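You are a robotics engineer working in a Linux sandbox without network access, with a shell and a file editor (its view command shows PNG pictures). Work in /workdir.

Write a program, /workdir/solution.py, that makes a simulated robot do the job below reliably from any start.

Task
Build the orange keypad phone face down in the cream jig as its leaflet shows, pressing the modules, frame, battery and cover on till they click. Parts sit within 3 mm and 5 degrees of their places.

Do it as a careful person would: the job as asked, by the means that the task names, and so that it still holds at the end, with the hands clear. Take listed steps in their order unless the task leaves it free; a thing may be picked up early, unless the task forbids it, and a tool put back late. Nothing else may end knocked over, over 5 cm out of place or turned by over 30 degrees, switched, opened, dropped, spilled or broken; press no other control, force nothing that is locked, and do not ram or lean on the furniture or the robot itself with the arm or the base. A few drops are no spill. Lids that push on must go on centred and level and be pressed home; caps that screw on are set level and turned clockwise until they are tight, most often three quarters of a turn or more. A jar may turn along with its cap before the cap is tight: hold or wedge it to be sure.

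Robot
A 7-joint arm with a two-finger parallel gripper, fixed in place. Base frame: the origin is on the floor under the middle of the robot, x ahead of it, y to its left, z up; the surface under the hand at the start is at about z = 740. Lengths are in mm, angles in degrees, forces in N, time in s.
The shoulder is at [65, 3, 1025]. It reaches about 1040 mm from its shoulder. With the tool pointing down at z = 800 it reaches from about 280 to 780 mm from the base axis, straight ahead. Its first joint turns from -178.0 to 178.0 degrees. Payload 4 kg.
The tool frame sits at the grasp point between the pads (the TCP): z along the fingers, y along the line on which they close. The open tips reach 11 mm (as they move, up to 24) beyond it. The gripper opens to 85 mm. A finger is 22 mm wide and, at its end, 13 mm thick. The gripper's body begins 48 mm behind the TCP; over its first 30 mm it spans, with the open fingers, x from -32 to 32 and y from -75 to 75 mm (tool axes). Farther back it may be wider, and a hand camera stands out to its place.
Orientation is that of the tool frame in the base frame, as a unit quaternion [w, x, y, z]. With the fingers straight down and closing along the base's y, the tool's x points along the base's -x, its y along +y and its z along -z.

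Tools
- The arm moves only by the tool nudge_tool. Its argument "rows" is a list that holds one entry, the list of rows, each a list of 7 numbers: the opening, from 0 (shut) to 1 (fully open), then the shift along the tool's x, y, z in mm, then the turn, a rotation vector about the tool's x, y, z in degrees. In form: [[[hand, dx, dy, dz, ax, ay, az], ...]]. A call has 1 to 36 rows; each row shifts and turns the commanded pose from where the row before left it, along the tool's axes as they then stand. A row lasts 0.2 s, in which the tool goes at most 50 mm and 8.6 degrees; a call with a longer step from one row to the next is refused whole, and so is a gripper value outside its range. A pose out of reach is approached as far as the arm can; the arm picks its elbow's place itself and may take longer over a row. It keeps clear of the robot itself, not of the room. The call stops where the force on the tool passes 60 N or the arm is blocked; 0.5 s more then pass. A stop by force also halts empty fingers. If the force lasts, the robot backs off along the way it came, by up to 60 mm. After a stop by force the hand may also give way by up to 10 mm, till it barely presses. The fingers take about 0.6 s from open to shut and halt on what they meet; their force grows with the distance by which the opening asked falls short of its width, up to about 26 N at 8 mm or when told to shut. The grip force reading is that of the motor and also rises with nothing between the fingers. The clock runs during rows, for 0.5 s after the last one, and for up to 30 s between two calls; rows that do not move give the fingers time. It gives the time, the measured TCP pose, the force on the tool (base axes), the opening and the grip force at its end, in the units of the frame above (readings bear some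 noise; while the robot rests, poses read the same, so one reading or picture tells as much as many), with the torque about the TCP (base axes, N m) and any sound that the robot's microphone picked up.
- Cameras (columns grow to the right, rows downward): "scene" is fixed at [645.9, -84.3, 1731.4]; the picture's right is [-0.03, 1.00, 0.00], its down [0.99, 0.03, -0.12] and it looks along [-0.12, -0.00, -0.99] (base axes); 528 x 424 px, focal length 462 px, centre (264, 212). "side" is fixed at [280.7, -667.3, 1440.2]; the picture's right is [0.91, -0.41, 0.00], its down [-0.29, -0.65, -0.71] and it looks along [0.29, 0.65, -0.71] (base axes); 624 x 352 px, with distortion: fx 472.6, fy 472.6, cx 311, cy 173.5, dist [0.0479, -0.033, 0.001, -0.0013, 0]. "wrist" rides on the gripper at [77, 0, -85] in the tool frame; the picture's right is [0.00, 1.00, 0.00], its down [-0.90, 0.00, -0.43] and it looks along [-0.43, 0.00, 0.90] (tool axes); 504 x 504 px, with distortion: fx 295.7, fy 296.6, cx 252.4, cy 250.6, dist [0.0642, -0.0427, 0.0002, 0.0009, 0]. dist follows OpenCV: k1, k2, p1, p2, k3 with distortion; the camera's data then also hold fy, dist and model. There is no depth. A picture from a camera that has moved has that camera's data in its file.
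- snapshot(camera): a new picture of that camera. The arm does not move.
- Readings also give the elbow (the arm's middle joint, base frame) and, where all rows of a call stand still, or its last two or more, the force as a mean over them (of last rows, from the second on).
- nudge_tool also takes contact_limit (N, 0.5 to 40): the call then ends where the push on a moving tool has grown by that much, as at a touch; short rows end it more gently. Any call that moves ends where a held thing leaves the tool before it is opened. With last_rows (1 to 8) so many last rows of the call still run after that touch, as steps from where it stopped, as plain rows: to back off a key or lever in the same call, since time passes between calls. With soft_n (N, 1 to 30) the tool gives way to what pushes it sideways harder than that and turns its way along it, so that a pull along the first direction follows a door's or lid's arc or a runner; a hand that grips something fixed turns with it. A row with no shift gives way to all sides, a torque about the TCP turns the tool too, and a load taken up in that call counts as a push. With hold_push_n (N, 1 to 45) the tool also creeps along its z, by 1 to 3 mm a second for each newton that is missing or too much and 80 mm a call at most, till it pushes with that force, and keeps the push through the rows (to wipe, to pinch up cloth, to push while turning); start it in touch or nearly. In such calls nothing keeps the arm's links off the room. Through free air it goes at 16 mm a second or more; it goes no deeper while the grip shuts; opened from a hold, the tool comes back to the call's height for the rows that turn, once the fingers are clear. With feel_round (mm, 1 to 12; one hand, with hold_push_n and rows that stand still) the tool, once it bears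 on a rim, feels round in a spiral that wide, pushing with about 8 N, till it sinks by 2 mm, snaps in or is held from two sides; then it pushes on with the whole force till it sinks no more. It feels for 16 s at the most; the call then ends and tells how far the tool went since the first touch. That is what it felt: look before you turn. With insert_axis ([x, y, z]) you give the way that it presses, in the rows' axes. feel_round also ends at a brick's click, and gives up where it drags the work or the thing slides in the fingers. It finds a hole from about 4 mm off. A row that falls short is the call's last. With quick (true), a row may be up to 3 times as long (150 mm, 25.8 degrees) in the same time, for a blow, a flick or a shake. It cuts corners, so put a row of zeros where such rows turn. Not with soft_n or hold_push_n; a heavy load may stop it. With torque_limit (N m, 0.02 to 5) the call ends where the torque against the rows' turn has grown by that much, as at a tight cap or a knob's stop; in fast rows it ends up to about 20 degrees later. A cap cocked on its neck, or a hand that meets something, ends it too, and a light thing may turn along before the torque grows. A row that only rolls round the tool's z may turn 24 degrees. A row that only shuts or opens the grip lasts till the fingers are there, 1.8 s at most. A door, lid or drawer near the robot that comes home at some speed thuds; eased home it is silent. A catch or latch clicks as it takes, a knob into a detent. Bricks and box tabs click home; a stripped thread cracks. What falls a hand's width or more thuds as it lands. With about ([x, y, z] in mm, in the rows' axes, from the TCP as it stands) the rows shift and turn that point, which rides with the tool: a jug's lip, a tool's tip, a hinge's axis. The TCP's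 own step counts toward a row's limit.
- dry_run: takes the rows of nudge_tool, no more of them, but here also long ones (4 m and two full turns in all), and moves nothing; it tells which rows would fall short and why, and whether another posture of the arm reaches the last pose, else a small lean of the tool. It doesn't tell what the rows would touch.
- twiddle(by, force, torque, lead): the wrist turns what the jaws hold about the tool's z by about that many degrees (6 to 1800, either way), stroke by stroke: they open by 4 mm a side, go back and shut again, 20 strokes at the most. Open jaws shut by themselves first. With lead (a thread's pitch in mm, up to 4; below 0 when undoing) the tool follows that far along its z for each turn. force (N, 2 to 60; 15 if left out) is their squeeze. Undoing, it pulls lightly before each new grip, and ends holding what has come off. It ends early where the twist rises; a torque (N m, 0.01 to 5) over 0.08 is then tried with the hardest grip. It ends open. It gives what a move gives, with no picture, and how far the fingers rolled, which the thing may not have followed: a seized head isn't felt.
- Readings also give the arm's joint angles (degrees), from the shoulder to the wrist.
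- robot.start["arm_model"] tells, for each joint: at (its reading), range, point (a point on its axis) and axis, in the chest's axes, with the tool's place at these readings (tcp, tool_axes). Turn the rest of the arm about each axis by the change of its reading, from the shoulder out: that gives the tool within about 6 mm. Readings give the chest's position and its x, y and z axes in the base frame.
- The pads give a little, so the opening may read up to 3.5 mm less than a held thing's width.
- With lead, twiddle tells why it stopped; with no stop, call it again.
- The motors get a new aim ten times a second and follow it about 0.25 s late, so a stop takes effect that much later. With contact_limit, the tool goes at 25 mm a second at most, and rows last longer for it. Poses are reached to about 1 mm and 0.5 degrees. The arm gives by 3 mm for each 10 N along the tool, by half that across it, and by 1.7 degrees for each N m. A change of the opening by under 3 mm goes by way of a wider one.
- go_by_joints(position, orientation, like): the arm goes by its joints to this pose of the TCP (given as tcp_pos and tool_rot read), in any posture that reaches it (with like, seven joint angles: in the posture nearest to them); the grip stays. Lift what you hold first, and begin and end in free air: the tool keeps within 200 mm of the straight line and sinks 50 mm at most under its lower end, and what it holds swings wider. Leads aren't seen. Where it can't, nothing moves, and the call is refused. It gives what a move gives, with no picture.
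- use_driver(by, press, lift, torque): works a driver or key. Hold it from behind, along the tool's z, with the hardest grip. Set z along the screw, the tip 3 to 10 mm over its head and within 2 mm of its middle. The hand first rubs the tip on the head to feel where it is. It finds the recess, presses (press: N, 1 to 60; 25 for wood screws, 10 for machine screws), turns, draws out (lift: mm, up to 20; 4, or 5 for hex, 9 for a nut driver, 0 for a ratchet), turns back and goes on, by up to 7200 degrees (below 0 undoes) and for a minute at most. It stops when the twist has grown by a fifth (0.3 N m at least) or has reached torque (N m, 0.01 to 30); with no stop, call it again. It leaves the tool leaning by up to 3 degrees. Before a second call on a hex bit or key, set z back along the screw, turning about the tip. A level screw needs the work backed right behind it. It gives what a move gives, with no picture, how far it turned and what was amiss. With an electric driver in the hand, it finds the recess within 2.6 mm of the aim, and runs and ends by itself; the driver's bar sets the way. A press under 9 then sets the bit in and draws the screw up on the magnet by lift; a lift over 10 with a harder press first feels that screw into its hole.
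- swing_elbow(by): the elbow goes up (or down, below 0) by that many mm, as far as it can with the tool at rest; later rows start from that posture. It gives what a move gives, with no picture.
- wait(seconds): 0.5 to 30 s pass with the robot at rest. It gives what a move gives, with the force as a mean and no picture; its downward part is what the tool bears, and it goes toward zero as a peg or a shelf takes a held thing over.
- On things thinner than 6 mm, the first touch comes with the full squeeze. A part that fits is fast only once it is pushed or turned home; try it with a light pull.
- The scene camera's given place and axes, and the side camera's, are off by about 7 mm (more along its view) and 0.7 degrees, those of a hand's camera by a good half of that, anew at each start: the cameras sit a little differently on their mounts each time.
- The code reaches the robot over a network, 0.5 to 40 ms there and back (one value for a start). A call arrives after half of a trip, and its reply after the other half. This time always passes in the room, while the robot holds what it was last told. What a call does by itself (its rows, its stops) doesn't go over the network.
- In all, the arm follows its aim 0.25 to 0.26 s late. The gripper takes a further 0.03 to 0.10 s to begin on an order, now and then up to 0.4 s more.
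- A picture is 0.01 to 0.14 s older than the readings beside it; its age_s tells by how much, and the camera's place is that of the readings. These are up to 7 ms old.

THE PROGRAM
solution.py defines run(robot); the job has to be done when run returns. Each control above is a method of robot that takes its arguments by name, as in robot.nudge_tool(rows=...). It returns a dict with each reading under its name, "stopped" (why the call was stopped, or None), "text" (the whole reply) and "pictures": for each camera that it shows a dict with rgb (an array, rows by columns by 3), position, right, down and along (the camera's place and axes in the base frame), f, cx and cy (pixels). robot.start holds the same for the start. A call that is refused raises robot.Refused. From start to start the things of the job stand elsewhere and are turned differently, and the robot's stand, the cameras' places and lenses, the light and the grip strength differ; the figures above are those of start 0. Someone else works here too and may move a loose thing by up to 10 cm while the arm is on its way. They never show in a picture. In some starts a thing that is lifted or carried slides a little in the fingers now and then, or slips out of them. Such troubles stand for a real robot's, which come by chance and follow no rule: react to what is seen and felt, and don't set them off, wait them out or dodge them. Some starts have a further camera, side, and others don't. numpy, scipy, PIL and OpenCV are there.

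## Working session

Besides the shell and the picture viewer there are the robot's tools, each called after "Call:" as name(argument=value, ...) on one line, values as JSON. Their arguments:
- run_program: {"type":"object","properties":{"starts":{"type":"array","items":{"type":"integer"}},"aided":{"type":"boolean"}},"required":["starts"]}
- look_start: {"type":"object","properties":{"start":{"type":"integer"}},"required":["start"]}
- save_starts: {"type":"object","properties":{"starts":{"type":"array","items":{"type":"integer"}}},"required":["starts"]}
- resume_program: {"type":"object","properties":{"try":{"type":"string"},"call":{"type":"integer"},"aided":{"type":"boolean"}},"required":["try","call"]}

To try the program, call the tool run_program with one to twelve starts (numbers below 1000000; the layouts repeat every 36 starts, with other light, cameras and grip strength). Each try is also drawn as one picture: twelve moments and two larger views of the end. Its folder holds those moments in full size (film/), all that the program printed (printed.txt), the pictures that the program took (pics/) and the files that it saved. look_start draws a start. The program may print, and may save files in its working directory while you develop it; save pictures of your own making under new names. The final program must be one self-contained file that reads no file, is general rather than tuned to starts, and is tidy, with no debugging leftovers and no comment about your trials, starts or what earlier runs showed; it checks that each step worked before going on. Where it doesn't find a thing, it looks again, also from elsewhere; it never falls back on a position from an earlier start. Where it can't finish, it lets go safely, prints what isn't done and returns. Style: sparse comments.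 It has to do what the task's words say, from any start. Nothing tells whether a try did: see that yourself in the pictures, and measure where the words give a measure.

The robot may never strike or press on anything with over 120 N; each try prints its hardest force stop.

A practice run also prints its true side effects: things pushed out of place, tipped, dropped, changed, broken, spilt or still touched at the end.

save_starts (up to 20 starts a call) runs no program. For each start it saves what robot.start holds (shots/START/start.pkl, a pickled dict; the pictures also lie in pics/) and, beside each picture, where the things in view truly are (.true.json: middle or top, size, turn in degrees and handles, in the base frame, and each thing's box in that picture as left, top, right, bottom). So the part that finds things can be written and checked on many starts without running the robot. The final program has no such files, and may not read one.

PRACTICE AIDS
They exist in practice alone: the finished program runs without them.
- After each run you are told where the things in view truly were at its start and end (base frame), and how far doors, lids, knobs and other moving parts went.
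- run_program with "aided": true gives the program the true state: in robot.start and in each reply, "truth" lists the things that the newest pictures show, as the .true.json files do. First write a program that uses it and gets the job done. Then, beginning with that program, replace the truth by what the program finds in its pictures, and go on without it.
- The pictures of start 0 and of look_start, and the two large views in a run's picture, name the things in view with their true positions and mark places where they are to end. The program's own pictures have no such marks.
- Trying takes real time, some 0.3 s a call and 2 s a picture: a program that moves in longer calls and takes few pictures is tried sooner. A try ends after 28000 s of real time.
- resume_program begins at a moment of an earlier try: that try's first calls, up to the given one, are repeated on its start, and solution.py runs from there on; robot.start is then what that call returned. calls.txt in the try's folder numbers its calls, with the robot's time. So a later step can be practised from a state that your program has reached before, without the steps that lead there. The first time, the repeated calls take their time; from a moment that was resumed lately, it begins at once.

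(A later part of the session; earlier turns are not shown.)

```bash
cd /workdir; cat src/c_view.py src/c_w_search.py src/d_arm.py
```

```text
# ---------------------------------------------------------------- wrist pictures

CAMERA = np.array([[0, -0.9028, -0.43, 77], [1, 0, 0, 0], [0, -0.43, 0.9028, -85], [0, 0, 0, 1]])


def tip_reach(opening):
    """How far the fingertips reach beyond the TCP."""
    return float(np.interp(opening, [0, 12.5, 25, 38, 51, 58, 65, 75, 85.4],
                           [23.9, 24.2, 23.8, 22.7, 20.8, 19.5, 17.7, 14.7, 10.7]))


class Mount:
    """Where the camera really sits, relative to its stated place."""

    def __init__(self):
        self.error = np.eye(4)


class View:
    def __init__(self, picture, tcp, opening, mount):
        u, _, vt = np.linalg.svd(np.array([picture["right"], picture["down"], picture["along"]]).T)
        self.tool = pose(*tcp)
        self.tool[:3, :3] = u @ vt @ CAMERA[:3, :3].T
        self.opening, self.mount = opening, mount
        self.focal = np.array([picture["f"], picture.get("fy", picture["f"])])
        self.centre = np.array([picture["cx"], picture["cy"]]) - 0.5
        self.dist = picture.get("dist", np.zeros(5))
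        self.image = cv2.GaussianBlur(np.asarray(picture["rgb"], np.float32), (0, 0), 0.7)
        self.gain = float(np.median(self.image[:len(self.image) // 2])) / 120

    @property
    def camera(self):
        return self.tool @ CAMERA @ self.mount.error

    def project(self, points):
        q = apply(inv(self.camera), points)
        depth = np.maximum(q[..., 2], 1e-3)
        x, y = np.clip(q[..., 0] / depth, -1.3, 1.3), np.clip(q[..., 1] / depth, -1.3, 1.3)
        k1, k2, p1, p2 = self.dist[:4]
        r = x * x + y * y
        g = 1 + r * (k1 + r * k2)
        return np.stack([x * g + 2 * p1 * x * y + p2 * (r + 2 * x * x),
                         y * g + 2 * p2 * x * y + p1 * (r + 2 * y * y)], -1) * self.focal + self.centre

    def sees(self, points, margin=1.0):
        """Which points lie in the picture and not behind the hand."""
        uv = self.project(points)
        rows, cols = self.image.shape[:2]
        seen = (uv[..., 0] > 4) & (uv[..., 0] < cols - 5) & (uv[..., 1] > 4) & (uv[..., 1] < rows * 0.86)
        eye = (CAMERA @ self.mount.error)[:3, 3]
        ray = apply(inv(self.tool), points) - eye
        half, tip = self.opening / 2, tip_reach(self.opening)
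        for x in (11, 4, -4, -11):
            s = (x + margin * np.sign(x) - eye[0]) / np.minimum(ray[..., 0], -1e-6)
            y, rise = np.abs(eye[1] + s * ray[..., 1]), tip - eye[2] - s * ray[..., 2]
            seen &= ~((s < 1) & (rise > -margin) & (y > half - margin) & (y < half + 9 + margin + 1.2 * np.maximum(rise, 0)))
        return seen

    def sample(self, uv):
        uv = uv.astype(np.float32)
        return cv2.remap(self.image, uv[..., 0], uv[..., 1], cv2.INTER_CUBIC, borderMode=cv2.BORDER_REPLICATE)


class Edges:
    """The edges that a view shows next to those of a shape at a given pose."""

    def __init__(self, view, shape, T, reach, covered=None):
        eye = apply(inv(T), view.camera[:3, 3])
        points = shape.points.copy()
        facing = np.einsum("ij,ij->i", eye - points, shape.normals) > 0
        points[facing, 2] -= shape.walls[facing]
        keep = view.sees(apply(T, points))
        if covered is not None:
            keep &= ~covered(apply(T, points), view)
        self.view, self.points, self.owner = view, points[keep], shape.owner[keep]
        self.share = keep.mean()
        if not keep.any():
            self.pixels, self.across, self.weight = np.zeros((0, 2)), np.zeros((0, 2)), np.zeros(0)
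            return
        normals, changes = shape.normals[keep], shape.changes[keep]
        uv = view.project(apply(T, self.points))
        along = view.project(apply(T, self.points + 0.1 * np.cross([0, 0, 1], normals))) - uv
        along /= np.linalg.norm(along, axis=1, keepdims=True) + 1e-9
        self.across = along[:, ::-1] * (1, -1)
        outward = view.project(apply(T, self.points + 0.1 * normals)) - uv
        self.across *= np.sign(np.einsum("ij,ij->i", outward, self.across))[:, None]

        steps = np.arange(-reach - 1, reach + 1.01, 0.5)
        line = uv[:, None] + steps[None, :, None] * self.across[:, None]
        profile = sum(view.sample(line + k * along[:, None]) for k in (-0.8, 0, 0.8)) / 3
        slope = profile[:, 2:] - profile[:, :-2]
        known = changes.any(axis=1)[:, None]
        strength = np.where(known, np.einsum("ijk,ik->ij", slope, changes), np.linalg.norm(slope, axis=2))
        before, here, after = strength[:, :-2], strength[:, 1:-1], strength[:, 2:]
        offsets = steps[2:-2] + 0.25 * (before - after) / np.minimum(before - 2 * here + after, -1e-6)
        peak = (here >= before) & (here > after) & (here > 4)
        merit = np.where(peak, np.sqrt(np.abs(here)) * np.exp(-0.5 * (steps[2:-2] / (0.7 * reach)) ** 2), 0)
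        best = np.arange(len(uv)), merit.argmax(axis=1)
        self.weight = np.where(peak[best], np.minimum(here[best] / 25, 1), 0)
        self.pixels = uv + np.where(peak[best], offsets[best], 0)[:, None] * self.across

    def misfit(self, T):
        return np.einsum("ij,ij->i", self.view.project(apply(T, self.points)) - self.pixels, self.across)


def solve(misfit, weight, slack, softness, prior=None):
    """Robust Gauss-Newton from zero. slack is each unknown's expected spread about prior."""
    slack = np.asarray(slack, float)
    prior = np.zeros(len(slack)) if prior is None else prior
    x, free = np.zeros(len(slack)), np.flatnonzero(slack)
    r = misfit(x)
    J = np.stack([(misfit(0.01 * np.eye(len(x))[i]) - r) / 0.01 for i in free], axis=1)
    for _ in range(6):
        w = weight / (1 + ((r + J @ x[free]) / softness) ** 2) ** 2
        normal = J.T @ (J * w[:, None]) + np.diag(slack[free] ** -2)
        x[free] = np.linalg.solve(normal, prior[free] / slack[free] ** 2 - J.T @ (w * r))
    return x


LEVEL = (50, 50, 0, 0, 0, 50)
FREE = (50, 50, 20, 20, 20, 50)


def fit(views, shape, T, slack=LEVEL, reaches=(6, 4, 3, 2, 1.5, 1.5), covered=None):
    """Refines a pose on the pictures' edges. Returns it with the share of edges that agree."""
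    slack = np.array(slack, float)
    slack[5] *= shape.period > 0
    lift = pose(z=shape.top)
    start, agree = T, np.zeros(0)
    for reach in reaches:
        found = [Edges(view, shape, T, reach, covered) for view in views]
        weight = np.concatenate([e.weight for e in found])
        if np.count_nonzero(weight) < 12 or max(e.share for e in found) < 0.2:
            return T, 0.0

        def moved(x, T=T):
            return T @ lift @ pose(*x) @ inv(lift)

        def misfit(x):
            return np.concatenate([e.misfit(moved(x)) for e in found])

        back = inv(T @ lift) @ start @ lift
        x = solve(misfit, weight, slack, 0.6 * reach, np.r_[back[:3, 3], turn_of(back)])
        agree = (np.abs(misfit(x)) < 0.8) & (weight > 0)
        T = moved(x)
    return T, float(agree.mean())


# ---------------------------------------------------------------- searching a picture

def grain(image):
    """Edge direction at each pixel as a doubled angle, of a length that levels off with contrast."""
    level = np.log(image + 25)
    gx, gy = (cv2.Sobel(level, cv2.CV_32F, *order, ksize=3, scale=1 / 8) for order in ((1, 0), (0, 1)))
    xx, yy, xy = (gx * gx).mean(-1), (gy * gy).mean(-1), (gx * gy).mean(-1)
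    return cv2.GaussianBlur(np.dstack([xx - yy, 2 * xy]) / (xx + yy + 0.045 ** 2)[..., None], (0, 0), 0.8)


def likeness(rgb, colour, gain):
    """From 0 to 1: how well pixels pass for a named colour."""
    seen, meant = np.log(rgb / gain + 14), np.log(np.array(COLOURS[colour], np.float32) + 14)
    off = seen - meant
    light = off.mean(-1)
    if colour in ("white", "cream"):
        light = 1.5 * np.minimum(light, 0)
    elif colour == "dark":
        light = np.maximum(light, 0)
    tint = off - off.mean(-1, keepdims=True)
    vivid = np.linalg.norm(meant - meant.mean())
    miss = (light / (0.33 + 0.3 * vivid)) ** 2 + (tint ** 2).sum(-1) / (0.13 + 0.25 * vivid) ** 2
    return np.exp(-0.5 * miss).astype(np.float32)


class Chart:
    """A view redrawn as from straight above, at one height. Rows run along y, columns along x."""

    def __init__(self, view, z, step, centre=None, radius=None):
        eye = view.camera[:3, 3]
        if centre is None:
            centre, radius = eye, 1.1 * (eye[2] - z)
        line = np.linspace(-radius, radius, 41)
        grid = np.dstack([*np.meshgrid(centre[0] + line, centre[1] + line), np.full((41, 41), z)])
        inside = np.vstack([grid[view.sees(grid)], grid[20, 20]])[:, :2]
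        self.z, self.step, self.low = z, step, inside.min(0) - radius / 20
        size = tuple(int(n) for n in (inside.max(0) + radius / 20 - self.low) / step + 4)
        fine = max(1, round(step * view.focal[0] / (eye[2] - z)))
        x, y = np.meshgrid(*[a + ((np.arange(n * fine) + 0.5) / fine - 0.5) * step for a, n in zip(self.low, size)])
        grid = np.dstack([x, y, np.full(x.shape, z)])
        self.image = cv2.resize(np.maximum(view.sample(view.project(grid)), 0), size, interpolation=cv2.INTER_AREA)
        self.seen = cv2.erode(view.sees(grid[::fine, ::fine]).astype(np.float32), np.ones((3, 3)))
        self.layers = {colour: likeness(self.image, colour, view.gain) for colour, rgb in COLOURS.items() if rgb}
        self.layers["cos"], self.layers["sin"] = grain(self.image).transpose(2, 0, 1)
        self.layers["body"] = 1
        self.padded, self.spectra = [fft.next_fast_len(n + 24, True) for n in self.seen.shape], {}

    def match(self, kernels):
        """The summed correlation of named layers with their kernels."""
        total = 0
        for name, kernel in kernels.items():
            if name not in self.spectra:
                self.spectra[name] = fft.rfft2(np.float32(self.layers[name] * self.seen), self.padded)
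            total = total + self.spectra[name] * np.conj(fft.rfft2(kernel, self.padded))
        result = np.roll(fft.irfft2(total, self.padded), np.array(kernel.shape) // 2, (0, 1))
        return result[:self.seen.shape[0], :self.seen.shape[1]]


@functools.lru_cache(maxsize=None)
def stencil(shape, step, yaw):
    """The grain and the colour masks that a shape would show in a chart."""
    c, s = math.cos(math.radians(yaw)), math.sin(math.radians(yaw))
    half = [int((abs(a) * shape.w + abs(b) * shape.h) / 2 / step) + 4 for a, b in ((c, s), (s, c))]
    x, y = np.meshgrid(*[(np.arange(6 * n + 3) - 3 * n - 1) * step / 3 for n in half])
    index = shape.paint(np.dstack([c * x + s * y, c * y - s * x]))
    ground = (110, 110, 110) if shape.faces[0].colour != "green" else (150, 150, 150)
    stand_in = {"metal": (200, 200, 200), "gloss": (30, 30, 30), "hole": ground}
    paints = np.float32([COLOURS[f.colour] or stand_in[f.colour] for f in shape.faces] + [ground])

    def shrunk(image):
        return cv2.resize(np.float32(image), (2 * half[0] + 1, 2 * half[1] + 1), interpolation=cv2.INTER_AREA)

    masks = {}
    for colour in {f.colour for f in shape.faces if COLOURS[f.colour]}:
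        mask = shrunk(np.isin(index, [i for i, f in enumerate(shape.faces) if f.colour == colour])) ** 3
        masks[colour] = mask / math.sqrt(mask.sum() + 1)
    total = sum(mask.sum() for mask in masks.values())
    edges = grain(cv2.GaussianBlur(shrunk(paints[index]), (0, 0), 0.5))
    edges, body = edges / (edges ** 2).sum(), shrunk(index >= 0)
    return ({"cos": edges[..., 0], "sin": edges[..., 1]}, {k: mask / total for k, mask in masks.items()},
            {"body": body / body.sum()})


def search(chart, shape, yaw=0.0, spread=180.0, count=3):
    """The best matches of a shape in a chart, as (score, pose)."""
    stride = int(min(30, 270 * chart.step / max(shape.w, shape.h))) or 1
    spread = min(spread, shape.period / 2)
    best, turn = np.zeros((2, *chart.seen.shape), np.float32)
    for angle in range(round((yaw - spread) / stride), round((yaw + spread) / stride) + 1):
        outline, colour, seen = map(chart.match, stencil(shape, chart.step, angle * stride % 360))
        score = np.clip(outline, 0, 1.1) * colour / np.maximum(seen, 0.6) ** 1.3
        turn[score > best] = angle * stride
        best = np.maximum(best, score)
    found = []
    for _ in range(count):
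        row, col = np.unravel_index(best.argmax(), best.shape)
        x, y = chart.low + chart.step * np.array([col, row])
        found.append((float(best[row, col]), pose(x, y, chart.z - shape.top, rz=float(turn[row, col]))))
        cv2.circle(best, (int(col), int(row)), int(0.4 * min(shape.w, shape.h) / chart.step) + 2, 0, -1)
    return found


def colour_match(view, shape, T):
    """How well a view shows a shape's colours at a pose, from 0 to 1."""
    seen = view.sees(apply(T, shape.spots))
    rgb = np.maximum(view.sample(view.project(apply(T, shape.spots))[None])[0], 0)
    sums = np.zeros(2)
    for colour in set(shape.spot_colours[seen]):
        mine = seen & (shape.spot_colours == colour)
        sums += math.sqrt(mine.sum()) * np.array([likeness(rgb[mine], colour, view.gain).mean(), 1])
    return float(sums[0] / max(sums[1], 1e-6))


# ---------------------------------------------------------------- the arm

DOWNWARD = pose(rx=180)
STILL = (0, 0, 0, 0, 0, 0)
JIGGLE = [(0, 0, -0.3, 0, 0, 0), (0, 0, 0.3, 0, 0, 0)]


def heading_of(tool):
    return yaw_of(tool @ DOWNWARD)


def between(A, B, share):
    """A tool pose on the way from A to B. The wrist turns the way round that its range allows."""
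    turn = heading_of(B) - heading_of(A)
    T = pose(0, 0, 0, *share * turn_of(B @ inv(A) @ pose(rz=-turn))) @ pose(rz=share * turn) @ A
    T[:3, 3] = A[:3, 3] + share * (B[:3, 3] - A[:3, 3])
    return T


def hand_for(opening):
    return float(np.interp(opening, [0, 12.5, 24.9, 38.2, 51.2, 64.7, 85.4], [0, 0.15, 0.3, 0.45, 0.6, 0.75, 1]))


class Arm:
    """Keeps track of the commanded pose (aim), which the rows add to, beside the measured one."""

    def __init__(self, robot):
        self.robot, self.hand, self.clicks = robot, 1.0, 0
        self.read(robot.start)
        self.aim = self.pose.copy()

    def read(self, reply):
        w, x, y, z = reply["tool_rot"]
        self.pose = pose(*reply["tcp_pos"])
        self.pose[:3, :3] = Rotation.from_quat([x, y, z, w]).as_matrix()
        self.reply, self.opening, self.stopped = reply, reply["width"], reply.get("stopped")
        self.force = np.array(reply.get("mean force", reply["wrist_force"]))
        self.clicks += "click" in reply.get("text", "")

    def nudge(self, steps, **options):
        for first in range(0, len(steps), 36):
            rows = [[self.hand, *map(float, step)] for step in steps[first:first + 36]]
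            self.read(self.robot.nudge_tool(rows=[rows], **options))
            for row in rows:
                self.aim = self.aim @ pose(*row[1:])
            if self.stopped or "hold_push_n" in options:
                self.aim = self.pose.copy()
            if self.stopped:
                return

    def steps(self, start, target, pace=35):
        """Rows along a straight line that start and end gently."""
        turn = 2 * np.linalg.norm(turn_of(inv(start) @ between(start, target, 0.5)))
        length = max(np.linalg.norm(target[:3, 3] - start[:3, 3]), 4.6 * turn, 1e-6)
        steps, done, stride, here = [], 0.0, 2.0, start
        while done < length - 1e-9:
            stride = min(pace, 2.5 * stride, 0.5 * (length - done) + 0.4, length - done)
            done += stride
            there = between(start, target, done / length)
            step, here = inv(here) @ there, there
            steps.append((*step[:3, 3], *turn_of(step)))
        return steps

    def move(self, *targets, pace=35, **options):
        starts = (self.aim, *targets)
        self.nudge([s for a, b in zip(starts, targets) for s in self.steps(a, b, pace)], **options)
        return not self.stopped

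    def rise(self, height, **options):
        self.move(shifted(self.aim, dz=height), **options)

    def settle(self, target, tolerance, tries=40):
        """Small moves land a little differently each time: repeat them till one lands close enough."""
        def near(k):
            return np.linalg.norm(apply(inv(target), self.pose[:3, 3]) / tolerance) < 1 + (1.2 * k / tries) ** 3

        for k in range(tries):
            if near(k):
                self.nudge([STILL], soft_n=30)
                if near(k):
                    return True
            self.aim[:3, 3] += (self.pose[:3, 3] - self.aim[:3, 3]) / min(k + 2, 6)
            if k < 2:
                self.aim[:3, :3] = between(self.aim, self.pose, 0.7)[:3, :3]
            self.nudge(self.steps(self.aim, target) + JIGGLE)
            if self.stopped:
                break
        return False

    def set_opening(self, *openings):
        """Goes through the openings one by one, so that the pads meet and leave a part slowly."""
        self.hand = hand_for(openings[-1])
        rows = [[hand_for(opening), *STILL] for opening in openings for _ in range(2)]
        self.read(self.robot.nudge_tool(rows=[rows], soft_n=30))

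    def push(self, force, rows, **options):
        self.nudge([STILL] * rows, hold_push_n=force, **options)
        return float(-self.force @ self.pose[:3, 2])

    @property
    def tips(self):
        """Height of the fingertips."""
        return self.pose[2, 3] + self.pose[2, 2] * tip_reach(self.opening)
```

```bash
cd /workdir; cat mk.py x1.py x2.py dev.py det.py show.py tab.py
```

```text
import glob,sys
s=''.join(open(f).read() for f in sorted(glob.glob('/workdir/src/[a-y]_*.py')))
for f in sys.argv[1:]: s+='\n\n'+open(f).read()
open('/workdir/solution.py','w').write(s);compile(s,'s','exec');print(len(s.splitlines()),'lines')
import pickle
NAMES={'front housing':'housing','rubber keypad':'keypad','display module':'display','earpiece':'earpiece','main board':'board','round loudspeaker':'speaker','camera block':'camera','torch lamp':'lamp','buzzer motor':'buzzer','middle frame':'frame','block battery':'battery','battery cover':'cover'}
np.set_printoptions(precision=2,suppress=True,linewidth=160)
def S(T): return '(%.2f %.2f %.2f | %.2f %.2f %.2f)'%(*T[:3,3],*turn_of(pose(rz=-yaw_of(T))@T)[:2],yaw_of(T))
# name: seat, turn of the grip, offset of the grip, tip height, click
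PARTS={
 'housing':((0,0,0),0,(0,0),1.0,0),
 'keypad':((0,-31.6,0),0,(0,0),4.0,0),
 'display':((0,22.7,2),0,(0,0),1.0,0),
 'earpiece':((0,54.5,2),90,(0,0),1.5,0),
 'board':((0,0,6),0,(0,0),-1.2,0),
 'speaker':((0,26.6,7.2),0,(0,0),2.0,1),
 'camera':((-10.5,50.1,7.2),0,(0,2),2.6,1),
 'lamp':((10.5,50.1,7.2),90,(3,0),5.0,1),
 'buzzer':((0,-52.8,7.2),0,(0,0),2.0,1),
 'frame':((0,0,5),0,(0,0),6.0,1),
 'battery':((0,-17,8.3),0,(0,0),6.0,1),
 'cover':((0,0,17),0,(0,0),1.6,1)}
class X:
    def __init__(s,robot):
        s.robot=robot;s.arm=Arm(robot);s.m=Mount();s.m.error=pose(-0.45,4.91,-0.12,-0.5,-0.415,0.133);s.n=0
        s.P={k:np.array(v) for k,v in PLACES.items()}
        s.arm.hand=hand_for(s.arm.opening)
    def snap(s,name):
        r=s.robot.snapshot(camera='wrist');d=dict(r);d['arm']={k:v for k,v in s.arm.reply.items() if k!='pictures'}
        s.n+=1;pickle.dump(d,open('%02d_%s.pkl'%(s.n,name),'wb'))
        return View(r['pictures']['wrist'],s.arm.pose[:3,3],s.arm.opening,s.m)
    def travel(s,target,z=805):
        a=s.arm;up=a.aim.copy();up[2,3]=max(z,up[2,3]);over=target.copy();over[2,3]=max(z,over[2,3])
        a.move(up,over,target)
    def look(s,name,T,turn=0,slack=LEVEL):
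        sh=SHAPES[name];h=max(125,1.15*sh.h+5)
        tool=T@pose(z=sh.top,rz=90+turn)@pose(0.22*h-77,0,h-85)@DOWNWARD
        s.travel(tool);v=s.snap('look_'+name);T,q=fit([v],sh,T,slack,reaches=(8,6,4,3,2,1.5,1.5));return T,q,v
    def st(s,n):
        a=s.arm;print('   ',n,'tips %.2f'%(a.tips-748),'F',a.force.round(1),'w',a.opening,a.stopped or '',[l for l in a.reply['text'].split('\n') if l.split(':')[0] not in KNOWN])
    def pick(s,name):
        a=s.arm;sh=SHAPES[name];seat,turn,off,tips,click=PARTS[name];w=sh.h if turn else sh.w
        a.hand=hand_for(w+12)
        T,q,v=s.look(name,s.P[name],turn);print(name,'seen',S(T),round(q,2))
        grip=T@pose(*off,tips+tip_reach(w),rz=90+turn)@DOWNWARD
        a.move(shifted(grip,dz=sh.height+8),grip);a.settle(grip,(0.7,0.4,0.3));v=s.snap('pre_'+name)
        T2,q=fit([v],sh,T);print('    pre',S(inv(T)@T2),round(q,2))
        a.set_opening(w+2,w-1.5,w-5,w-9);s.st('shut');H=inv(a.pose)@T
        a.rise(4,soft_n=30,pace=2);a.rise(20);s.st('lifted')
        return H
    def place(s,name,H,phone):
        a=s.arm;sh=SHAPES[name];seat,turn,off,tips,click=PARTS[name];w=sh.h if turn else sh.w
        seat=phone@pose(*seat)
        s.travel(shifted(seat@inv(H),dz=14));v=s.snap('held_'+name)
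        T,q=fit([v],sh,v.tool@H);H2=inv(v.tool)@T;print('    held',S(inv(H)@H2),round(q,2))
        T,q=fit([v],sh,T,FREE);print('    held free',S(inv(H)@inv(v.tool)@T),round(q,2))
        H=H2;up={'housing':7,'frame':7,'battery':11,'board':6,'keypad':5}.get(name,4.5)
        tgt=shifted(seat@inv(H),dz=up);a.move(tgt);a.settle(tgt,(0.22,0.22,1.2))
        def rel(n): print('   ',n,S(inv(seat)@a.pose@H),end='');s.st('')
        rel('hover')
        for i in range(4):
            f=a.push(3,6);rel('push3')
            if f>2:break
        a.push(6,5);rel('push6')
        if click and name!='battery':
            for f in (10,15,22):
                c=a.clicks;a.push(f,8);rel('push%d'%f)
                if a.clicks>c:break
        a.push(1,10);a.rise(0.5,soft_n=30);rel('ease')
        s.snap('down_'+name)
        a.set_opening(w-2.5,w+1,w+4.5);s.st('open');a.rise(6,soft_n=30,pace=2);a.rise(15)
        a.hand=1
        T,q,v=s.look(name,seat,0);print('    after',S(inv(seat)@T),round(q,2))
        T2,q=fit([v],sh,T,FREE);print('    after free',S(inv(seat)@T2),round(q,2))
        return T
KNOWN={'clock','tcp_pos','tool_rot','wrist_force','mean force','torque','width','grasp_force','joint angles','elbow',"joints allow a turn about the tool's z of",'chest position','chest axes'}
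PLACES={'housing': [[0.09793, 0.99519, 0.0, 535.06668], [-0.99519, 0.09793, 0.0, 276.46528], [0.0, 0.0, 1.0, 752.0], [0.0, 0.0, 0.0, 1.0]], 'keypad': [[0.00654, 0.99998, 0.0, 484.40276], [-0.99998, 0.00654, 0.0, -48.35553], [0.0, 0.0, 1.0, 752.0], [0.0, 0.0, 0.0, 1.0]], 'display': [[-0.11587, 0.99326, 0.0, 480.3311], [-0.99326, -0.11587, 0.0, -128.42845], [0.0, 0.0, 1.0, 752.0], [0.0, 0.0, 0.0, 1.0]], 'earpiece': [[0.05008, 0.99875, 0.0, 619.70313], [-0.99875, 0.05008, 0.0, -39.58273], [0.0, 0.0, 1.0, 752.0], [0.0, 0.0, 0.0, 1.0]], 'board': [[0.06848, 0.99765, 0.0, 543.96365], [-0.99765, 0.06848, 0.0, 187.04171], [0.0, 0.0, 1.0, 752.0], [0.0, 0.0, 0.0, 1.0]], 'speaker': [[-0.05234, 0.99863, 0.0, 559.02989], [-0.99863, -0.05234, 0.0, -51.79925], [0.0, 0.0, 1.0, 752.0], [0.0, 0.0, 0.0, 1.0]], 'camera': [[0.05817, 0.99831, 0.0, 647.11175], [-0.99831, 0.05817, 0.0, -95.95057], [0.0, 0.0, 1.0, 752.0], [0.0, 0.0, 0.0, 1.0]], 'lamp': [[-0.05234, 0.99863, 0.0, 644.82625], [-0.99863, -0.05234, 0.0, -148.07353], [0.0, 0.0, 1.0, 752.0], [0.0, 0.0, 0.0, 1.0]], 'buzzer': [[-0.1259, 0.99204, 0.0, 669.71474], [-0.99204, -0.1259, 0.0, -41.92018], [0.0, 0.0, 1.0, 752.0], [0.0, 0.0, 0.0, 1.0]], 'frame': [[0.09959, 0.99503, 0.0, 693.45354], [-0.99503, 0.09959, 0.0, 292.20335], [0.0, 0.0, 1.0, 752.0], [0.0, 0.0, 0.0, 1.0]], 'battery': [[0.02341, 0.99973, 0.0, 565.12736], [-0.99973, 0.02341, 0.0, -132.34526], [0.0, 0.0, 1.0, 752.0], [0.0, 0.0, 0.0, 1.0]], 'cover': [[0.10222, 0.99476, 0.0, 703.46541], [-0.99476, 0.10222, 0.0, 202.76169], [0.0, 0.0, 1.0, 751.4], [0.0, 0.0, 0.0, 1.0]], 'jig': [[0.00023, 1.0, 0.0, 565.0243], [-1.0, 0.00023, 0.0, 84.80449], [0.0, 0.0, 1.0, 740.0], [0.0, 0.0, 0.0, 1.0]]}
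def run(robot):
    x=X(robot);a=x.arm
    def cam(cx,cy,h,pitch=0,yaw=0):
        R=pose(rz=yaw)@pose(ry=-pitch)@DOWNWARD
        return pose(cx,cy,740+h)@R@pose(*-CAMERA[:3,3])
    try: a.read(robot.go_by_joints(position=[450,40,990],orientation=[0,1,0,0],like=[5,15,0,85,0,80,-5]))
    except robot.Refused as e: print('REFUSED',e);return
    a.aim=a.pose.copy();a.hand=1;print(a.reply['joint angles'],a.reply['clock'],a.stopped)
    tr={}
    for i,(cx,cy,p) in enumerate([(520,40,5),(520,310,5),(680,310,12),(680,40,12),(680,-230,12),(520,-230,5)]):
        a.move(cam(cx,cy,330,p));v=x.snap('sv')
        if a.stopped or gap(a.pose,a.aim)>4: print(i,a.stopped,gap(a.pose,a.aim))
        for t in pickle.load(open('%02d_sv.pkl'%x.n,'rb'))['truth']: tr[t['name']]=t
    k=tr['rubber keypad'];T=pose(*k['centre'][:2],0,0,0,0)
    for yaw,h,ahead in [(0,220,60),(0,140,10),(90,140,45),(-90,140,45)]:
        p=apply(T@pose(rz=yaw),[ahead,0,0]);a.move(cam(p[0],p[1],h,0,yaw));x.snap('cal')
        if a.stopped or gap(a.pose,a.aim)>4: print(yaw,a.stopped,gap(a.pose,a.aim))
    print(a.reply['joint angles'])
    pickle.dump(tr,open('truth.pkl','wb'))
import pickle,glob,os,sys,json,time
_src=''.join(open(f).read() for f in sorted(glob.glob('/workdir/src/[a-y]_*.py')))
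exec(compile(_src,'src','exec'))
np.set_printoptions(precision=2,suppress=True,linewidth=160)
def loadview(f,mount):
    d=pickle.load(open(f,'rb'));v=View(d['pictures']['wrist'],d['arm']['tcp_pos'],d['arm']['width'],mount);v.name=os.path.basename(f)[:-4];v.rgb=d['pictures']['wrist']['rgb'];v.truth=d.get('truth');return v
def overlay(v,items,scale=3,crop=True,size=None):
    im=cv2.resize(v.rgb,None,fx=scale,fy=scale,interpolation=cv2.INTER_CUBIC);U=[]
    for sh,T in items:
        e=Edges(v,sh,T,1.5)
        if not len(e.points): continue
        uv=v.project(apply(T,e.points));ok=(abs(e.misfit(T))<.8)&(e.weight>0);U.append(uv)
        for p,k in zip((uv+.5)*scale-.5,ok): cv2.circle(im,(int(round(p[0])),int(round(p[1]))),1,(0,255,255) if k else (255,0,255),-1)
    if crop and U:
        U=np.concatenate(U);a=np.maximum(U.min(0)-10,0)*scale;b=(U.max(0)+10)*scale;im=im[int(a[1]):int(b[1]),int(a[0]):int(b[0])]
    return im
def sheet(ims,cols,size,f='/workdir/v/o.png',labels=None):
    W,H=size;rows=(len(ims)+cols-1)//cols;o=np.zeros((rows*H,cols*W,3),np.uint8)
    for i,im in enumerate(ims):
        s=min(W/im.shape[1],H/im.shape[0]);im=cv2.resize(im,(min(W,int(im.shape[1]*s)),min(H,int(im.shape[0]*s))),interpolation=cv2.INTER_AREA if s<1 else cv2.INTER_CUBIC)
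        if labels: cv2.putText(im,str(labels[i]),(3,14),0,.5,(255,255,0),1)
        o[(i//cols)*H:(i//cols)*H+im.shape[0],(i%cols)*W:(i%cols)*W+im.shape[1]]=im
    cv2.imwrite(f,o[...,::-1])
NAMES={'front housing':'housing','rubber keypad':'keypad','display module':'display','earpiece':'earpiece','main board':'board','round loudspeaker':'speaker','camera block':'camera','torch lamp':'lamp','buzzer motor':'buzzer','middle frame':'frame','block battery':'battery','battery cover':'cover'}
from dev import *
from collections import defaultdict
from multiprocessing import Pool
cv2.setNumThreads(1)
def one(d):
    m=Mount();vs=[loadview(f,m) for f in sorted(glob.glob(d+'/*_sv.pkl'))];tr={NAMES[k]:t for k,t in pickle.load(open(d+'/truth.pkl','rb')).items() if k in NAMES}
    t0=time.time();res=defaultdict(list)
    for v in vs:
        ch={}
        for n,sh in SHAPES.items():
            step=3. if sh.h>100 else 2. if sh.h>40 else 1.
            if step not in ch: ch[step]=Chart(v,756,step)
            for sc,T in search(ch[step],sh,count=2):
                if sc<.1: continue
                T,q=fit([v],sh,T,FREE if sh.h>100 else LEVEL,reaches=(4,3,2));c=colour_match(v,sh,T)
                res[n].append((sc,q,c,T,v))
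    o=['']*3
    for n in SHAPES:
        r=sorted(res[n],key=lambda r:-r[0])
        ref=np.array(tr[n]['centre'][:2]) if n in tr else r[0][3][:2,3]
        ok=lambda T:np.linalg.norm(T[:2,3]-ref)<18 and (n not in tr or not SHAPES[n].period or abs(wrap(yaw_of(T)-tr[n]['yaw'],SHAPES[n].period))<20)
        g=[x for x in r if ok(x[3])];b=[x for x in r if not ok(x[3])]
        for k,f in enumerate([lambda x:x[0],lambda x:x[1]*x[2],lambda x:(x[0]*x[1]*x[2])**.5]):
            o[k]+=' %s %2d/%2d'%(n[:3],100*max(map(f,g),default=0),100*max(map(f,b),default=0))
    return d[-7:],o
if __name__=='__main__':
    R=Pool(2).map(one,[d for run in sys.argv[1:] for d in sorted(glob.glob('runs/%s_*'%run))])
    for k in range(3):
        for d,o in R: print(d,o[k])
        print()
from dev import *
import sys
def show(run,pats,cols=4,size=(450,450),crop=None):
    fs=[f for p in pats for f in sorted(glob.glob('runs/%s*/%s.pkl'%(run,p)))]
    ims=[pickle.load(open(f,'rb'))['pictures']['wrist']['rgb'] for f in fs]
    if crop: ims=[i[crop[1]:crop[3],crop[0]:crop[2]] for i in ims]
    sheet(ims,cols,size,labels=[os.path.basename(f)[:-4] for f in fs])
if __name__=='__main__':
    a=sys.argv;show(a[1],a[2].split(','),int(a[3]),(int(a[4]),int(a[4])),eval(a[5]) if len(a)>5 else None)
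import json,pickle,numpy as np
def truth(i):
    T={}
    for c in ['scene','wrist','side']:
        try: d=json.load(open(f'shots/{i}/pics/000_{c}.true.json'))
        except: continue
        for t in d['things']: T.setdefault(t['name'],t)
    return T
if __name__=='__main__':
    names=[]
    for i in range(36):
        for n in truth(i):
            if n not in names: names.append(n)
    for n in names:
        print(n)
        for i in range(36):
            t=truth(i).get(n)
            if t and (n in('middle frame','shell board','module board') or i<6 or t['tilt']): print('  ',i,t['centre'],t['size'],t['yaw'],t['tilt'],t['foot_top_z'],[k for k in t if k not in('name','centre','size','yaw','tilt','foot_top_z','box')])
    for i in range(36):
        d=pickle.load(open(f'shots/{i}/start.pkl','rb'))
        print(i,d['tcp_pos'],d['tool_rot'],d['joint angles'],list(d['pictures']),d['chest position'],d['pictures']['wrist']['f'],d['pictures']['wrist']['rgb'].shape)
```

```bash
cd /workdir; ls start0/pics pics 2>/dev/null | head; ls runs; cat runs/014_start1/printed.txt | cut -c1-170 | head -150
```

```text
pics:

start0/pics:
000_scene.json
000_scene.png
000_side.json
000_side.png
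000_wrist.json
000_wrist.png
003_start1
004_start0
005_start1
006_start1
007_start1
008_start1
009_start1
010_start1
011_start1
012_start1
013_start1
014_start1
015_start0
015_start11
015_start13
015_start2
015_start7
015_start8
jig (564.97 84.80 740.00 | 0.00 0.00 -89.97) 0.8842105263157894
housing seen (535.13 276.57 752.00 | 0.00 0.00 -84.35) 0.81
    pre (0.10 -0.37 0.00 | 0.00 0.00 -0.03) 0.77
    shut tips 5.33 F [0.  0.1 0.2] w 56.0  []
    lifted tips 29.53 F [ 0.3  0.5 -0.4] w 56.0  []
    held (0.41 0.08 -0.00 | -0.00 0.00 -0.13) 0.7
    held free (0.41 -0.01 -0.03 | 0.19 -0.03 -0.13) 0.76
    hover (-0.14 0.17 7.10 | -0.22 0.01 0.10)     tips 8.43 F [ 0.8 -0.8  0.1] w 56.0  []
    push3 (0.36 0.27 0.10 | -0.22 0.01 0.10)     tips 1.43 F [-0.1 -0.1 -0.1] w 56.0  []
    push3 (0.16 0.36 -0.20 | 0.01 0.01 0.10)     tips 1.13 F [-1.  -0.2  2.9] w 56.0  []
    push6 (0.16 0.46 -0.30 | 0.01 0.01 -0.02)     tips 1.03 F [-1.8 -0.4  5.4] w 56.0  []
    ease (0.16 0.37 -0.10 | -0.22 0.01 0.10)     tips 1.23 F [-0.1  0.3  1.3] w 56.0  []
    open tips 2.27 F [ 0.  -0.2 -0.1] w 60.6  []
    after (0.05 0.27 0.00 | 0.00 0.00 0.07) 1.0
    after free (0.06 0.31 1.07 | -1.80 0.09 0.07) 0.91
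phone [[0.00166, 1.0, 0.0, 565.24098], [-1.0, 0.00166, 0.0, 84.74884], [0.0, 0.0, 1.0, 748.0], [0.0, 0.0, 0.0, 1.0]]
keypad seen (484.24 -48.45 752.00 | 0.00 0.00 -89.63) 0.96
    pre (-0.01 0.11 0.00 | 0.00 0.00 0.02) 0.94
    shut tips 7.96 F [-0.3 -1.   1.5] w 31.6  []
    lifted tips 31.52 F [ 0.9  0.  -0.8] w 31.2  []
    held (-1.20 1.39 -0.00 | -0.00 -0.00 1.87) 0.14
    held free (-0.59 1.08 -0.42 | -7.99 -8.15 6.46) 0.15
    hover (0.19 0.01 5.10 | 0.01 0.00 -0.15)     tips 9.03 F [-0.4  0.   0. ] w 31.2  []
    push3 (0.04 0.51 0.09 | 0.01 -0.11 -0.15)     tips 4.03 F [-0.3  0.1  1.4] w 31.2  []
    push3 (0.04 0.51 0.19 | 0.01 -0.11 -0.15)     tips 4.13 F [-0.5 -0.1  2.9] w 31.2  []
    push6 (-0.00 0.50 -0.21 | 0.01 -0.22 -0.15)     tips 3.73 F [-1.2 -0.5  5.3] w 31.2  []
    ease (0.04 0.40 0.59 | 0.01 -0.11 -0.04)     tips 4.53 F [-0.2  0.6  0.6] w 31.2  []
    open tips 5.86 F [-0.2  0.2 -0.1] w 43.9  []
    after (2.44 -1.90 0.00 | 0.00 0.00 0.11) 0.15
    after free (3.37 -1.34 6.87 | 5.54 1.02 -0.13) 0.21
display seen (480.18 -128.17 752.00 | 0.00 0.00 -96.70) 1.0
    pre (0.06 -0.07 0.00 | 0.00 0.00 -0.04) 0.99
    shut tips 5.31 F [0.  0.1 0.1] w 40.1  []
    lifted tips 29.71 F [-0.3  0.6 -0.2] w 40.1  []
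    held (0.45 0.02 -0.00 | 0.00 0.00 -0.02) 0.92
    held free (0.46 0.23 0.28 | 0.34 -0.17 0.01) 0.92
    hover (0.09 -0.08 3.90 | -0.00 0.01 -0.05)     tips 7.21 F [ 0.6 -0.6  0.1] w 40.1  []
    push3 (0.19 0.46 1.10 | 0.11 0.01 -0.05)     tips 4.41 F [-0.4 -0.2  2. ] w 40.1  []
    push3 (0.19 0.42 1.10 | -0.00 0.01 -0.05)     tips 4.41 F [-0.9 -0.   3.3] w 40.1  []
    push6 (0.19 0.42 0.90 | -0.00 0.01 -0.05)     tips 4.21 F [-1.6 -0.6  5.4] w 40.1  []
    ease (0.19 0.42 1.20 | -0.00 0.01 -0.05)     tips 4.51 F [-0.5  0.2  0.8] w 40.1  []
    open tips 5.04 F [-0.  -0.3  0.3] w 44.4  []
    after (-0.06 -0.84 0.00 | 0.00 0.00 -0.05) 0.95
    after free (-0.10 -0.70 0.45 | 1.17 1.35 -0.07) 1.0
earpiece seen (619.66 -39.65 752.00 | 0.00 0.00 -87.17) 1.0
    pre (-0.05 0.20 0.00 | 0.00 0.00 -0.08) 0.95
    shut tips 5.60 F [-0.1  0.2  0.1] w 8.2  []
    lifted tips 29.90 F [ 0.2  0.9 -0.1] w 8.2  []
    held (-0.09 0.28 0.00 | -0.00 0.00 -0.51) 1.0
    held free (2.01 0.32 -3.05 | 0.70 -1.31 -0.46) 1.0
    hover (-0.12 -0.13 3.80 | -0.08 0.24 -0.04)     tips 7.40 F [-0.8 -1.3  0.4] w 8.2  []
    push3 (0.15 0.07 2.50 | -0.08 0.08 -0.04)     tips 6.10 F [-0.5 -0.3  2.7] w 8.2  []
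    push6 (0.05 0.27 2.50 | -0.08 0.08 -0.04)     tips 6.10 F [-1.  -1.1  5.4] w 8.2  []
    ease (-0.02 0.27 2.60 | -0.08 0.24 -0.04)     tips 6.20 F [-1.  -0.5  0.3] w 8.2  []
    open tips 6.12 F [0.1 0.  0.2] w 13.0  []
    after (-0.00 -0.86 0.00 | 0.00 0.00 -1.09) 0.85
    after free (0.66 -1.21 -2.99 | 4.85 -10.63 0.29) 0.9
board seen (543.97 186.79 752.00 | 0.00 0.00 -86.03) 0.86
    pre (-0.12 -0.03 0.00 | 0.00 0.00 -0.11) 0.8
    shut tips 2.71 F [-0.  -0.2  0. ] w 50.4  []
    lifted tips 25.51 F [ 0.3 -0.7 -0.4] w 50.4  []
    held (0.22 0.01 -0.00 | 0.00 -0.00 -0.11) 0.77
    held free (0.18 -0.11 -0.24 | -0.05 -0.81 -0.04) 0.83
    hover (0.04 0.09 5.70 | 0.12 -0.34 -0.02)     tips 10.41 F [-0.7 -0.3  0.1] w 50.4  []
    push3 (-0.20 0.25 0.90 | 0.00 -0.22 -0.02)     tips 5.61 F [-0.3 -0.1  1.5] w 50.4  []
    push3 (-0.16 0.35 0.90 | 0.00 -0.34 -0.02)     tips 5.61 F [-0.4 -0.2  2.7] w 50.4  []
    push6 (-0.30 0.55 0.80 | 0.00 -0.22 -0.02)     tips 5.51 F [-1.2 -0.2  5.6] w 50.4  []
    ease (-0.06 -0.05 1.00 | 0.00 -0.34 -0.02)     tips 5.71 F [-0.4  0.7  0.6] w 50.4  []
    open tips 6.43 F [ 0.2  0.  -0.1] w 54.9  []
    after (-0.19 -0.38 0.00 | 0.00 0.00 0.04) 0.88
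    after free (-0.22 -0.41 0.31 | 0.23 -1.33 0.07) 0.85
phone [[0.00234, 1.0, 0.0, 564.86133], [-1.0, 0.00234, 0.0, 84.94112], [0.0, 0.0, 1.0, 748.0], [0.0, 0.0, 0.0, 1.0]]
speaker seen (558.70 -51.69 752.00 | 0.00 0.00 -93.00) 0.78
    pre (0.12 0.08 0.00 | 0.00 0.00 -0.00) 0.82
    shut tips 6.36 F [-0.   0.1  0.2] w 23.9  []
    lifted tips 29.47 F [ 1.4 -0.3 -0.4] w 23.9  []
    held (-0.05 0.02 -0.00 | -0.00 0.00 -0.00) 0.91
    held free (0.38 -0.27 -0.33 | -0.24 -3.65 0.62) 0.9
    hover (-0.14 -0.33 5.40 | -0.00 -0.23 -0.16)     tips 14.97 F [ 0.8 -0.1 -0.9] w 23.9  []
    push3 (-0.14 0.07 0.80 | -0.00 -0.23 -0.16)     tips 10.37 F [-0.2  0.3  0.9] w 23.9  ['heard: snap']
    push3 (-0.24 0.17 0.80 | -0.00 -0.23 -0.16)     tips 10.37 F [-0.4 -0.2  3.2] w 23.9  []
    push6 (-0.14 0.12 0.70 | 0.11 -0.23 -0.16)     tips 10.27 F [-0.  -0.   5.1] w 23.9  []
    push10 (-0.19 0.27 0.70 | 0.23 -0.12 -0.16)     tips 10.27 F [-1.6 -0.   9.7] w 23.9  []
    push15 (-0.19 0.37 0.60 | 0.23 -0.12 -0.16)     tips 10.17 F [-3.  -0.6 14.7] w 23.9  []
    push22 (-0.29 0.77 0.30 | 0.23 -0.12 -0.16)     tips 9.87 F [-5.1 -1.  21. ] w 23.9  []
    ease (0.16 -0.28 0.80 | 0.11 -0.23 -0.16)     tips 10.37 F [-0.7  0.2  0.4] w 23.9  []
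    open tips 10.45 F [-0.1 -0.2 -0.1] w 29.1  []
    after (0.55 0.05 0.00 | 0.00 0.00 0.00) 0.85
    after free (0.65 1.81 2.54 | 11.52 -0.99 0.20) 0.83
camera seen (646.97 -96.17 752.00 | 0.00 0.00 -87.22) 0.83
    pre (-0.32 -0.07 0.00 | 0.00 0.00 -1.25) 0.9
    shut tips 6.31 F [ 0.   0.1 -0.1] w 12.0  []
    lifted tips 30.31 F [ 0.2  0.1 -1. ] w 12.0  []
    held (0.05 -0.28 0.00 | -0.00 0.00 -1.95) 0.85
    held free (0.44 -2.51 -2.99 | -2.11 -2.80 -0.44) 0.9
    hover (0.17 0.01 4.00 | 0.12 0.00 0.01)     tips 13.51 F [ 0.1 -0.2  0.5] w 12.0  []
    push3 (-0.03 0.31 0.60 | 0.12 0.00 0.01)     tips 10.11 F [-0.3 -0.2  1.7] w 12.0  ['heard: snap']
    push3 (-0.13 0.41 0.60 | 0.12 0.00 0.01)     tips 10.11 F [-0.6 -0.3  3.1] w 12.0  []
    push6 (-0.23 0.61 0.50 | 0.12 0.00 0.01)     tips 10.01 F [-1.7 -0.3  5.7] w 12.0  []
    push10 (-0.17 0.65 0.31 | -0.23 -0.12 0.12)     tips 9.81 F [-2.8 -0.5  9.2] w 12.0  []
    push15 (-0.17 0.76 0.20 | 0.00 -0.11 0.12)     tips 9.71 F [-3.8 -0.6 14.5] w 12.0  []
    push22 (-0.27 0.96 0.10 | 0.00 -0.11 0.12)     tips 9.61 F [-6.3 -1.2 21.3] w 12.0  []
    ease (-0.22 0.15 0.71 | -0.23 -0.00 0.01)     tips 10.21 F [ 0.3 -0.3  0.4] w 12.0  []
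    open tips 10.25 F [-0. -0. -0.] w 17.3  []
    after (0.06 0.54 0.00 | 0.00 0.00 -1.44) 0.83
    after free (1.10 1.67 9.86 | -1.77 -8.19 -1.10) 0.77
lamp seen (645.00 -147.85 752.00 | 0.00 0.00 -93.00) 0.54
    pre (0.44 -0.06 0.00 | 0.00 0.00 -0.00) 0.96
    shut tips 7.75 F [-0.1 -0.  -0.1] w 13.9  []
    lifted tips 31.95 F [-0.6  0.2  0.5] w 13.9  []
    held (0.09 -0.11 -0.00 | -0.00 -0.00 -0.00) 0.96
    held free (0.70 -0.04 -0.88 | 0.88 -0.70 -0.00) 0.96
    hover (0.34 0.17 4.49 | 0.00 -0.31 -0.05)     tips 15.45 F [-0.8  0.3 -0.1] w 13.9  []
    push3 (0.14 0.57 3.69 | 0.00 -0.31 -0.05)     tips 14.65 F [-0.7 -0.2  2.9] w 13.9  []
    push6 (0.24 1.27 3.29 | 0.00 -0.31 0.03)     tips 14.25 F [-1.3 -0.3  5.6] w 13.9  []
    push10 (0.27 1.36 3.19 | 0.00 -0.15 0.03)     tips 14.15 F [-1.4 -0.2  9.6] w 13.9  []
    push15 (0.23 1.70 3.00 | 0.08 -0.07 0.03)     tips 13.95 F [-3.  -0.6 14.4] w 13.9  []
    push22 (0.19 1.68 3.00 | -0.16 0.01 0.19)     tips 13.95 F [-5.1 -1.2 21.3] w 13.9  []
    ease (0.64 0.26 3.79 | 0.00 -0.31 0.03)     tips 14.75 F [0.3 0.2 2.1] w 13.9  []
    open tips 14.80 F [-0.1 -0.2  0.4] w 18.8  []
    after (0.01 -0.03 0.00 | 0.00 0.00 0.00) 0.75
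    after free (0.07 -0.43 -3.15 | 1.39 0.08 0.07) 0.89
buzzer seen (669.78 -41.93 752.00 | 0.00 0.00 -99.89) 0.89
    pre (0.01 -0.20 0.00 | 0.00 0.00 1.61) 0.93
    shut tips 6.17 F [-0.3 -0.1  0.2] w 17.9  []
    lifted tips 30.17 F [-0.2  0.3 -0.2] w 17.9  []
    held (0.05 0.02 -0.00 | -0.00 -0.00 1.83) 0.85
    held free (-0.01 0.19 1.17 | -11.90 0.76 1.96) 0.98
    hover (-0.19 0.00 4.10 | 0.09 -0.00 -0.04)     tips 13.47 F [-0.9  0.4 -1.1] w 17.9  []
    push3 (-0.09 0.40 0.60 | 0.09 -0.00 -0.04)     tips 9.97 F [-0.4 -0.1  2. ] w 17.9  ['heard: snap']
    push6 (-0.19 0.76 0.60 | 0.20 -0.00 -0.04)     tips 9.97 F [-1.3 -0.2  5.8] w 17.9  []
    push10 (-0.29 1.01 0.40 | 0.32 -0.01 -0.04)     tips 9.77 F [-1.4  0.   9.2] w 17.9  []
    push15 (-0.29 1.21 0.40 | 0.32 -0.01 -0.04)     tips 9.77 F [-2.8 -0.4 14.6] w 17.9  []
    push22 (-0.34 1.21 0.20 | 0.32 0.11 -0.04)     tips 9.57 F [-5.  -0.8 21.2] w 17.9  []
    ease (0.21 0.10 0.50 | 0.09 -0.00 -0.04)     tips 9.87 F [ 0.1  0.1 -0.3] w 17.9  []
    open tips 10.45 F [ 0.  -0.2  0.1] w 23.4  []
    after (-0.21 -0.51 0.00 | 0.00 0.00 0.92) 0.65
    after free (0.38 -1.12 -5.54 | 13.78 -8.21 3.04) 0.72
frame seen (693.53 292.31 752.00 | 0.00 0.00 -84.15) 0.8
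    pre (0.30 -0.20 0.00 | 0.00 0.00 -0.04) 0.87
    shut tips 10.27 F [-0.3 -0.   0.1] w 56.2  []
    lifted tips 33.87 F [0.  0.6 0.1] w 56.2  []
    held (0.04 -0.55 0.00 | 0.00 -0.00 0.20) 0.85
    held free (0.00 -0.44 -0.34 | 0.64 0.31 0.19) 0.82
    hover (-0.12 -0.14 6.70 | 0.12 0.12 0.30)     tips 17.97 F [ 0.2  0.2 -0.3] w 56.2  []
    push3 (0.33 -0.69 -0.00 | 0.00 0.01 0.30)     tips 11.27 F [ 0.  -0.1  0.2] w 56.2  ['heard: snap']
    push3 (0.33 -0.59 -0.10 | 0.00 0.01 0.30)     tips 11.17 F [-0.6 -0.1  2.9] w 56.2  []
    push6 (0.23 -0.59 -0.10 | 0.00 0.01 0.30)     tips 11.17 F [-1.3 -0.3  5.4] w 56.2  []
    push10 (0.23 -0.49 -0.20 | 0.00 0.01 0.30)     tips 11.07 F [-2.6 -0.7  9.4] w 56.2  []
    push15 (0.23 -0.49 -0.20 | 0.00 0.01 0.41)     tips 11.07 F [-4.4 -0.6 14.6] w 56.2  []
```

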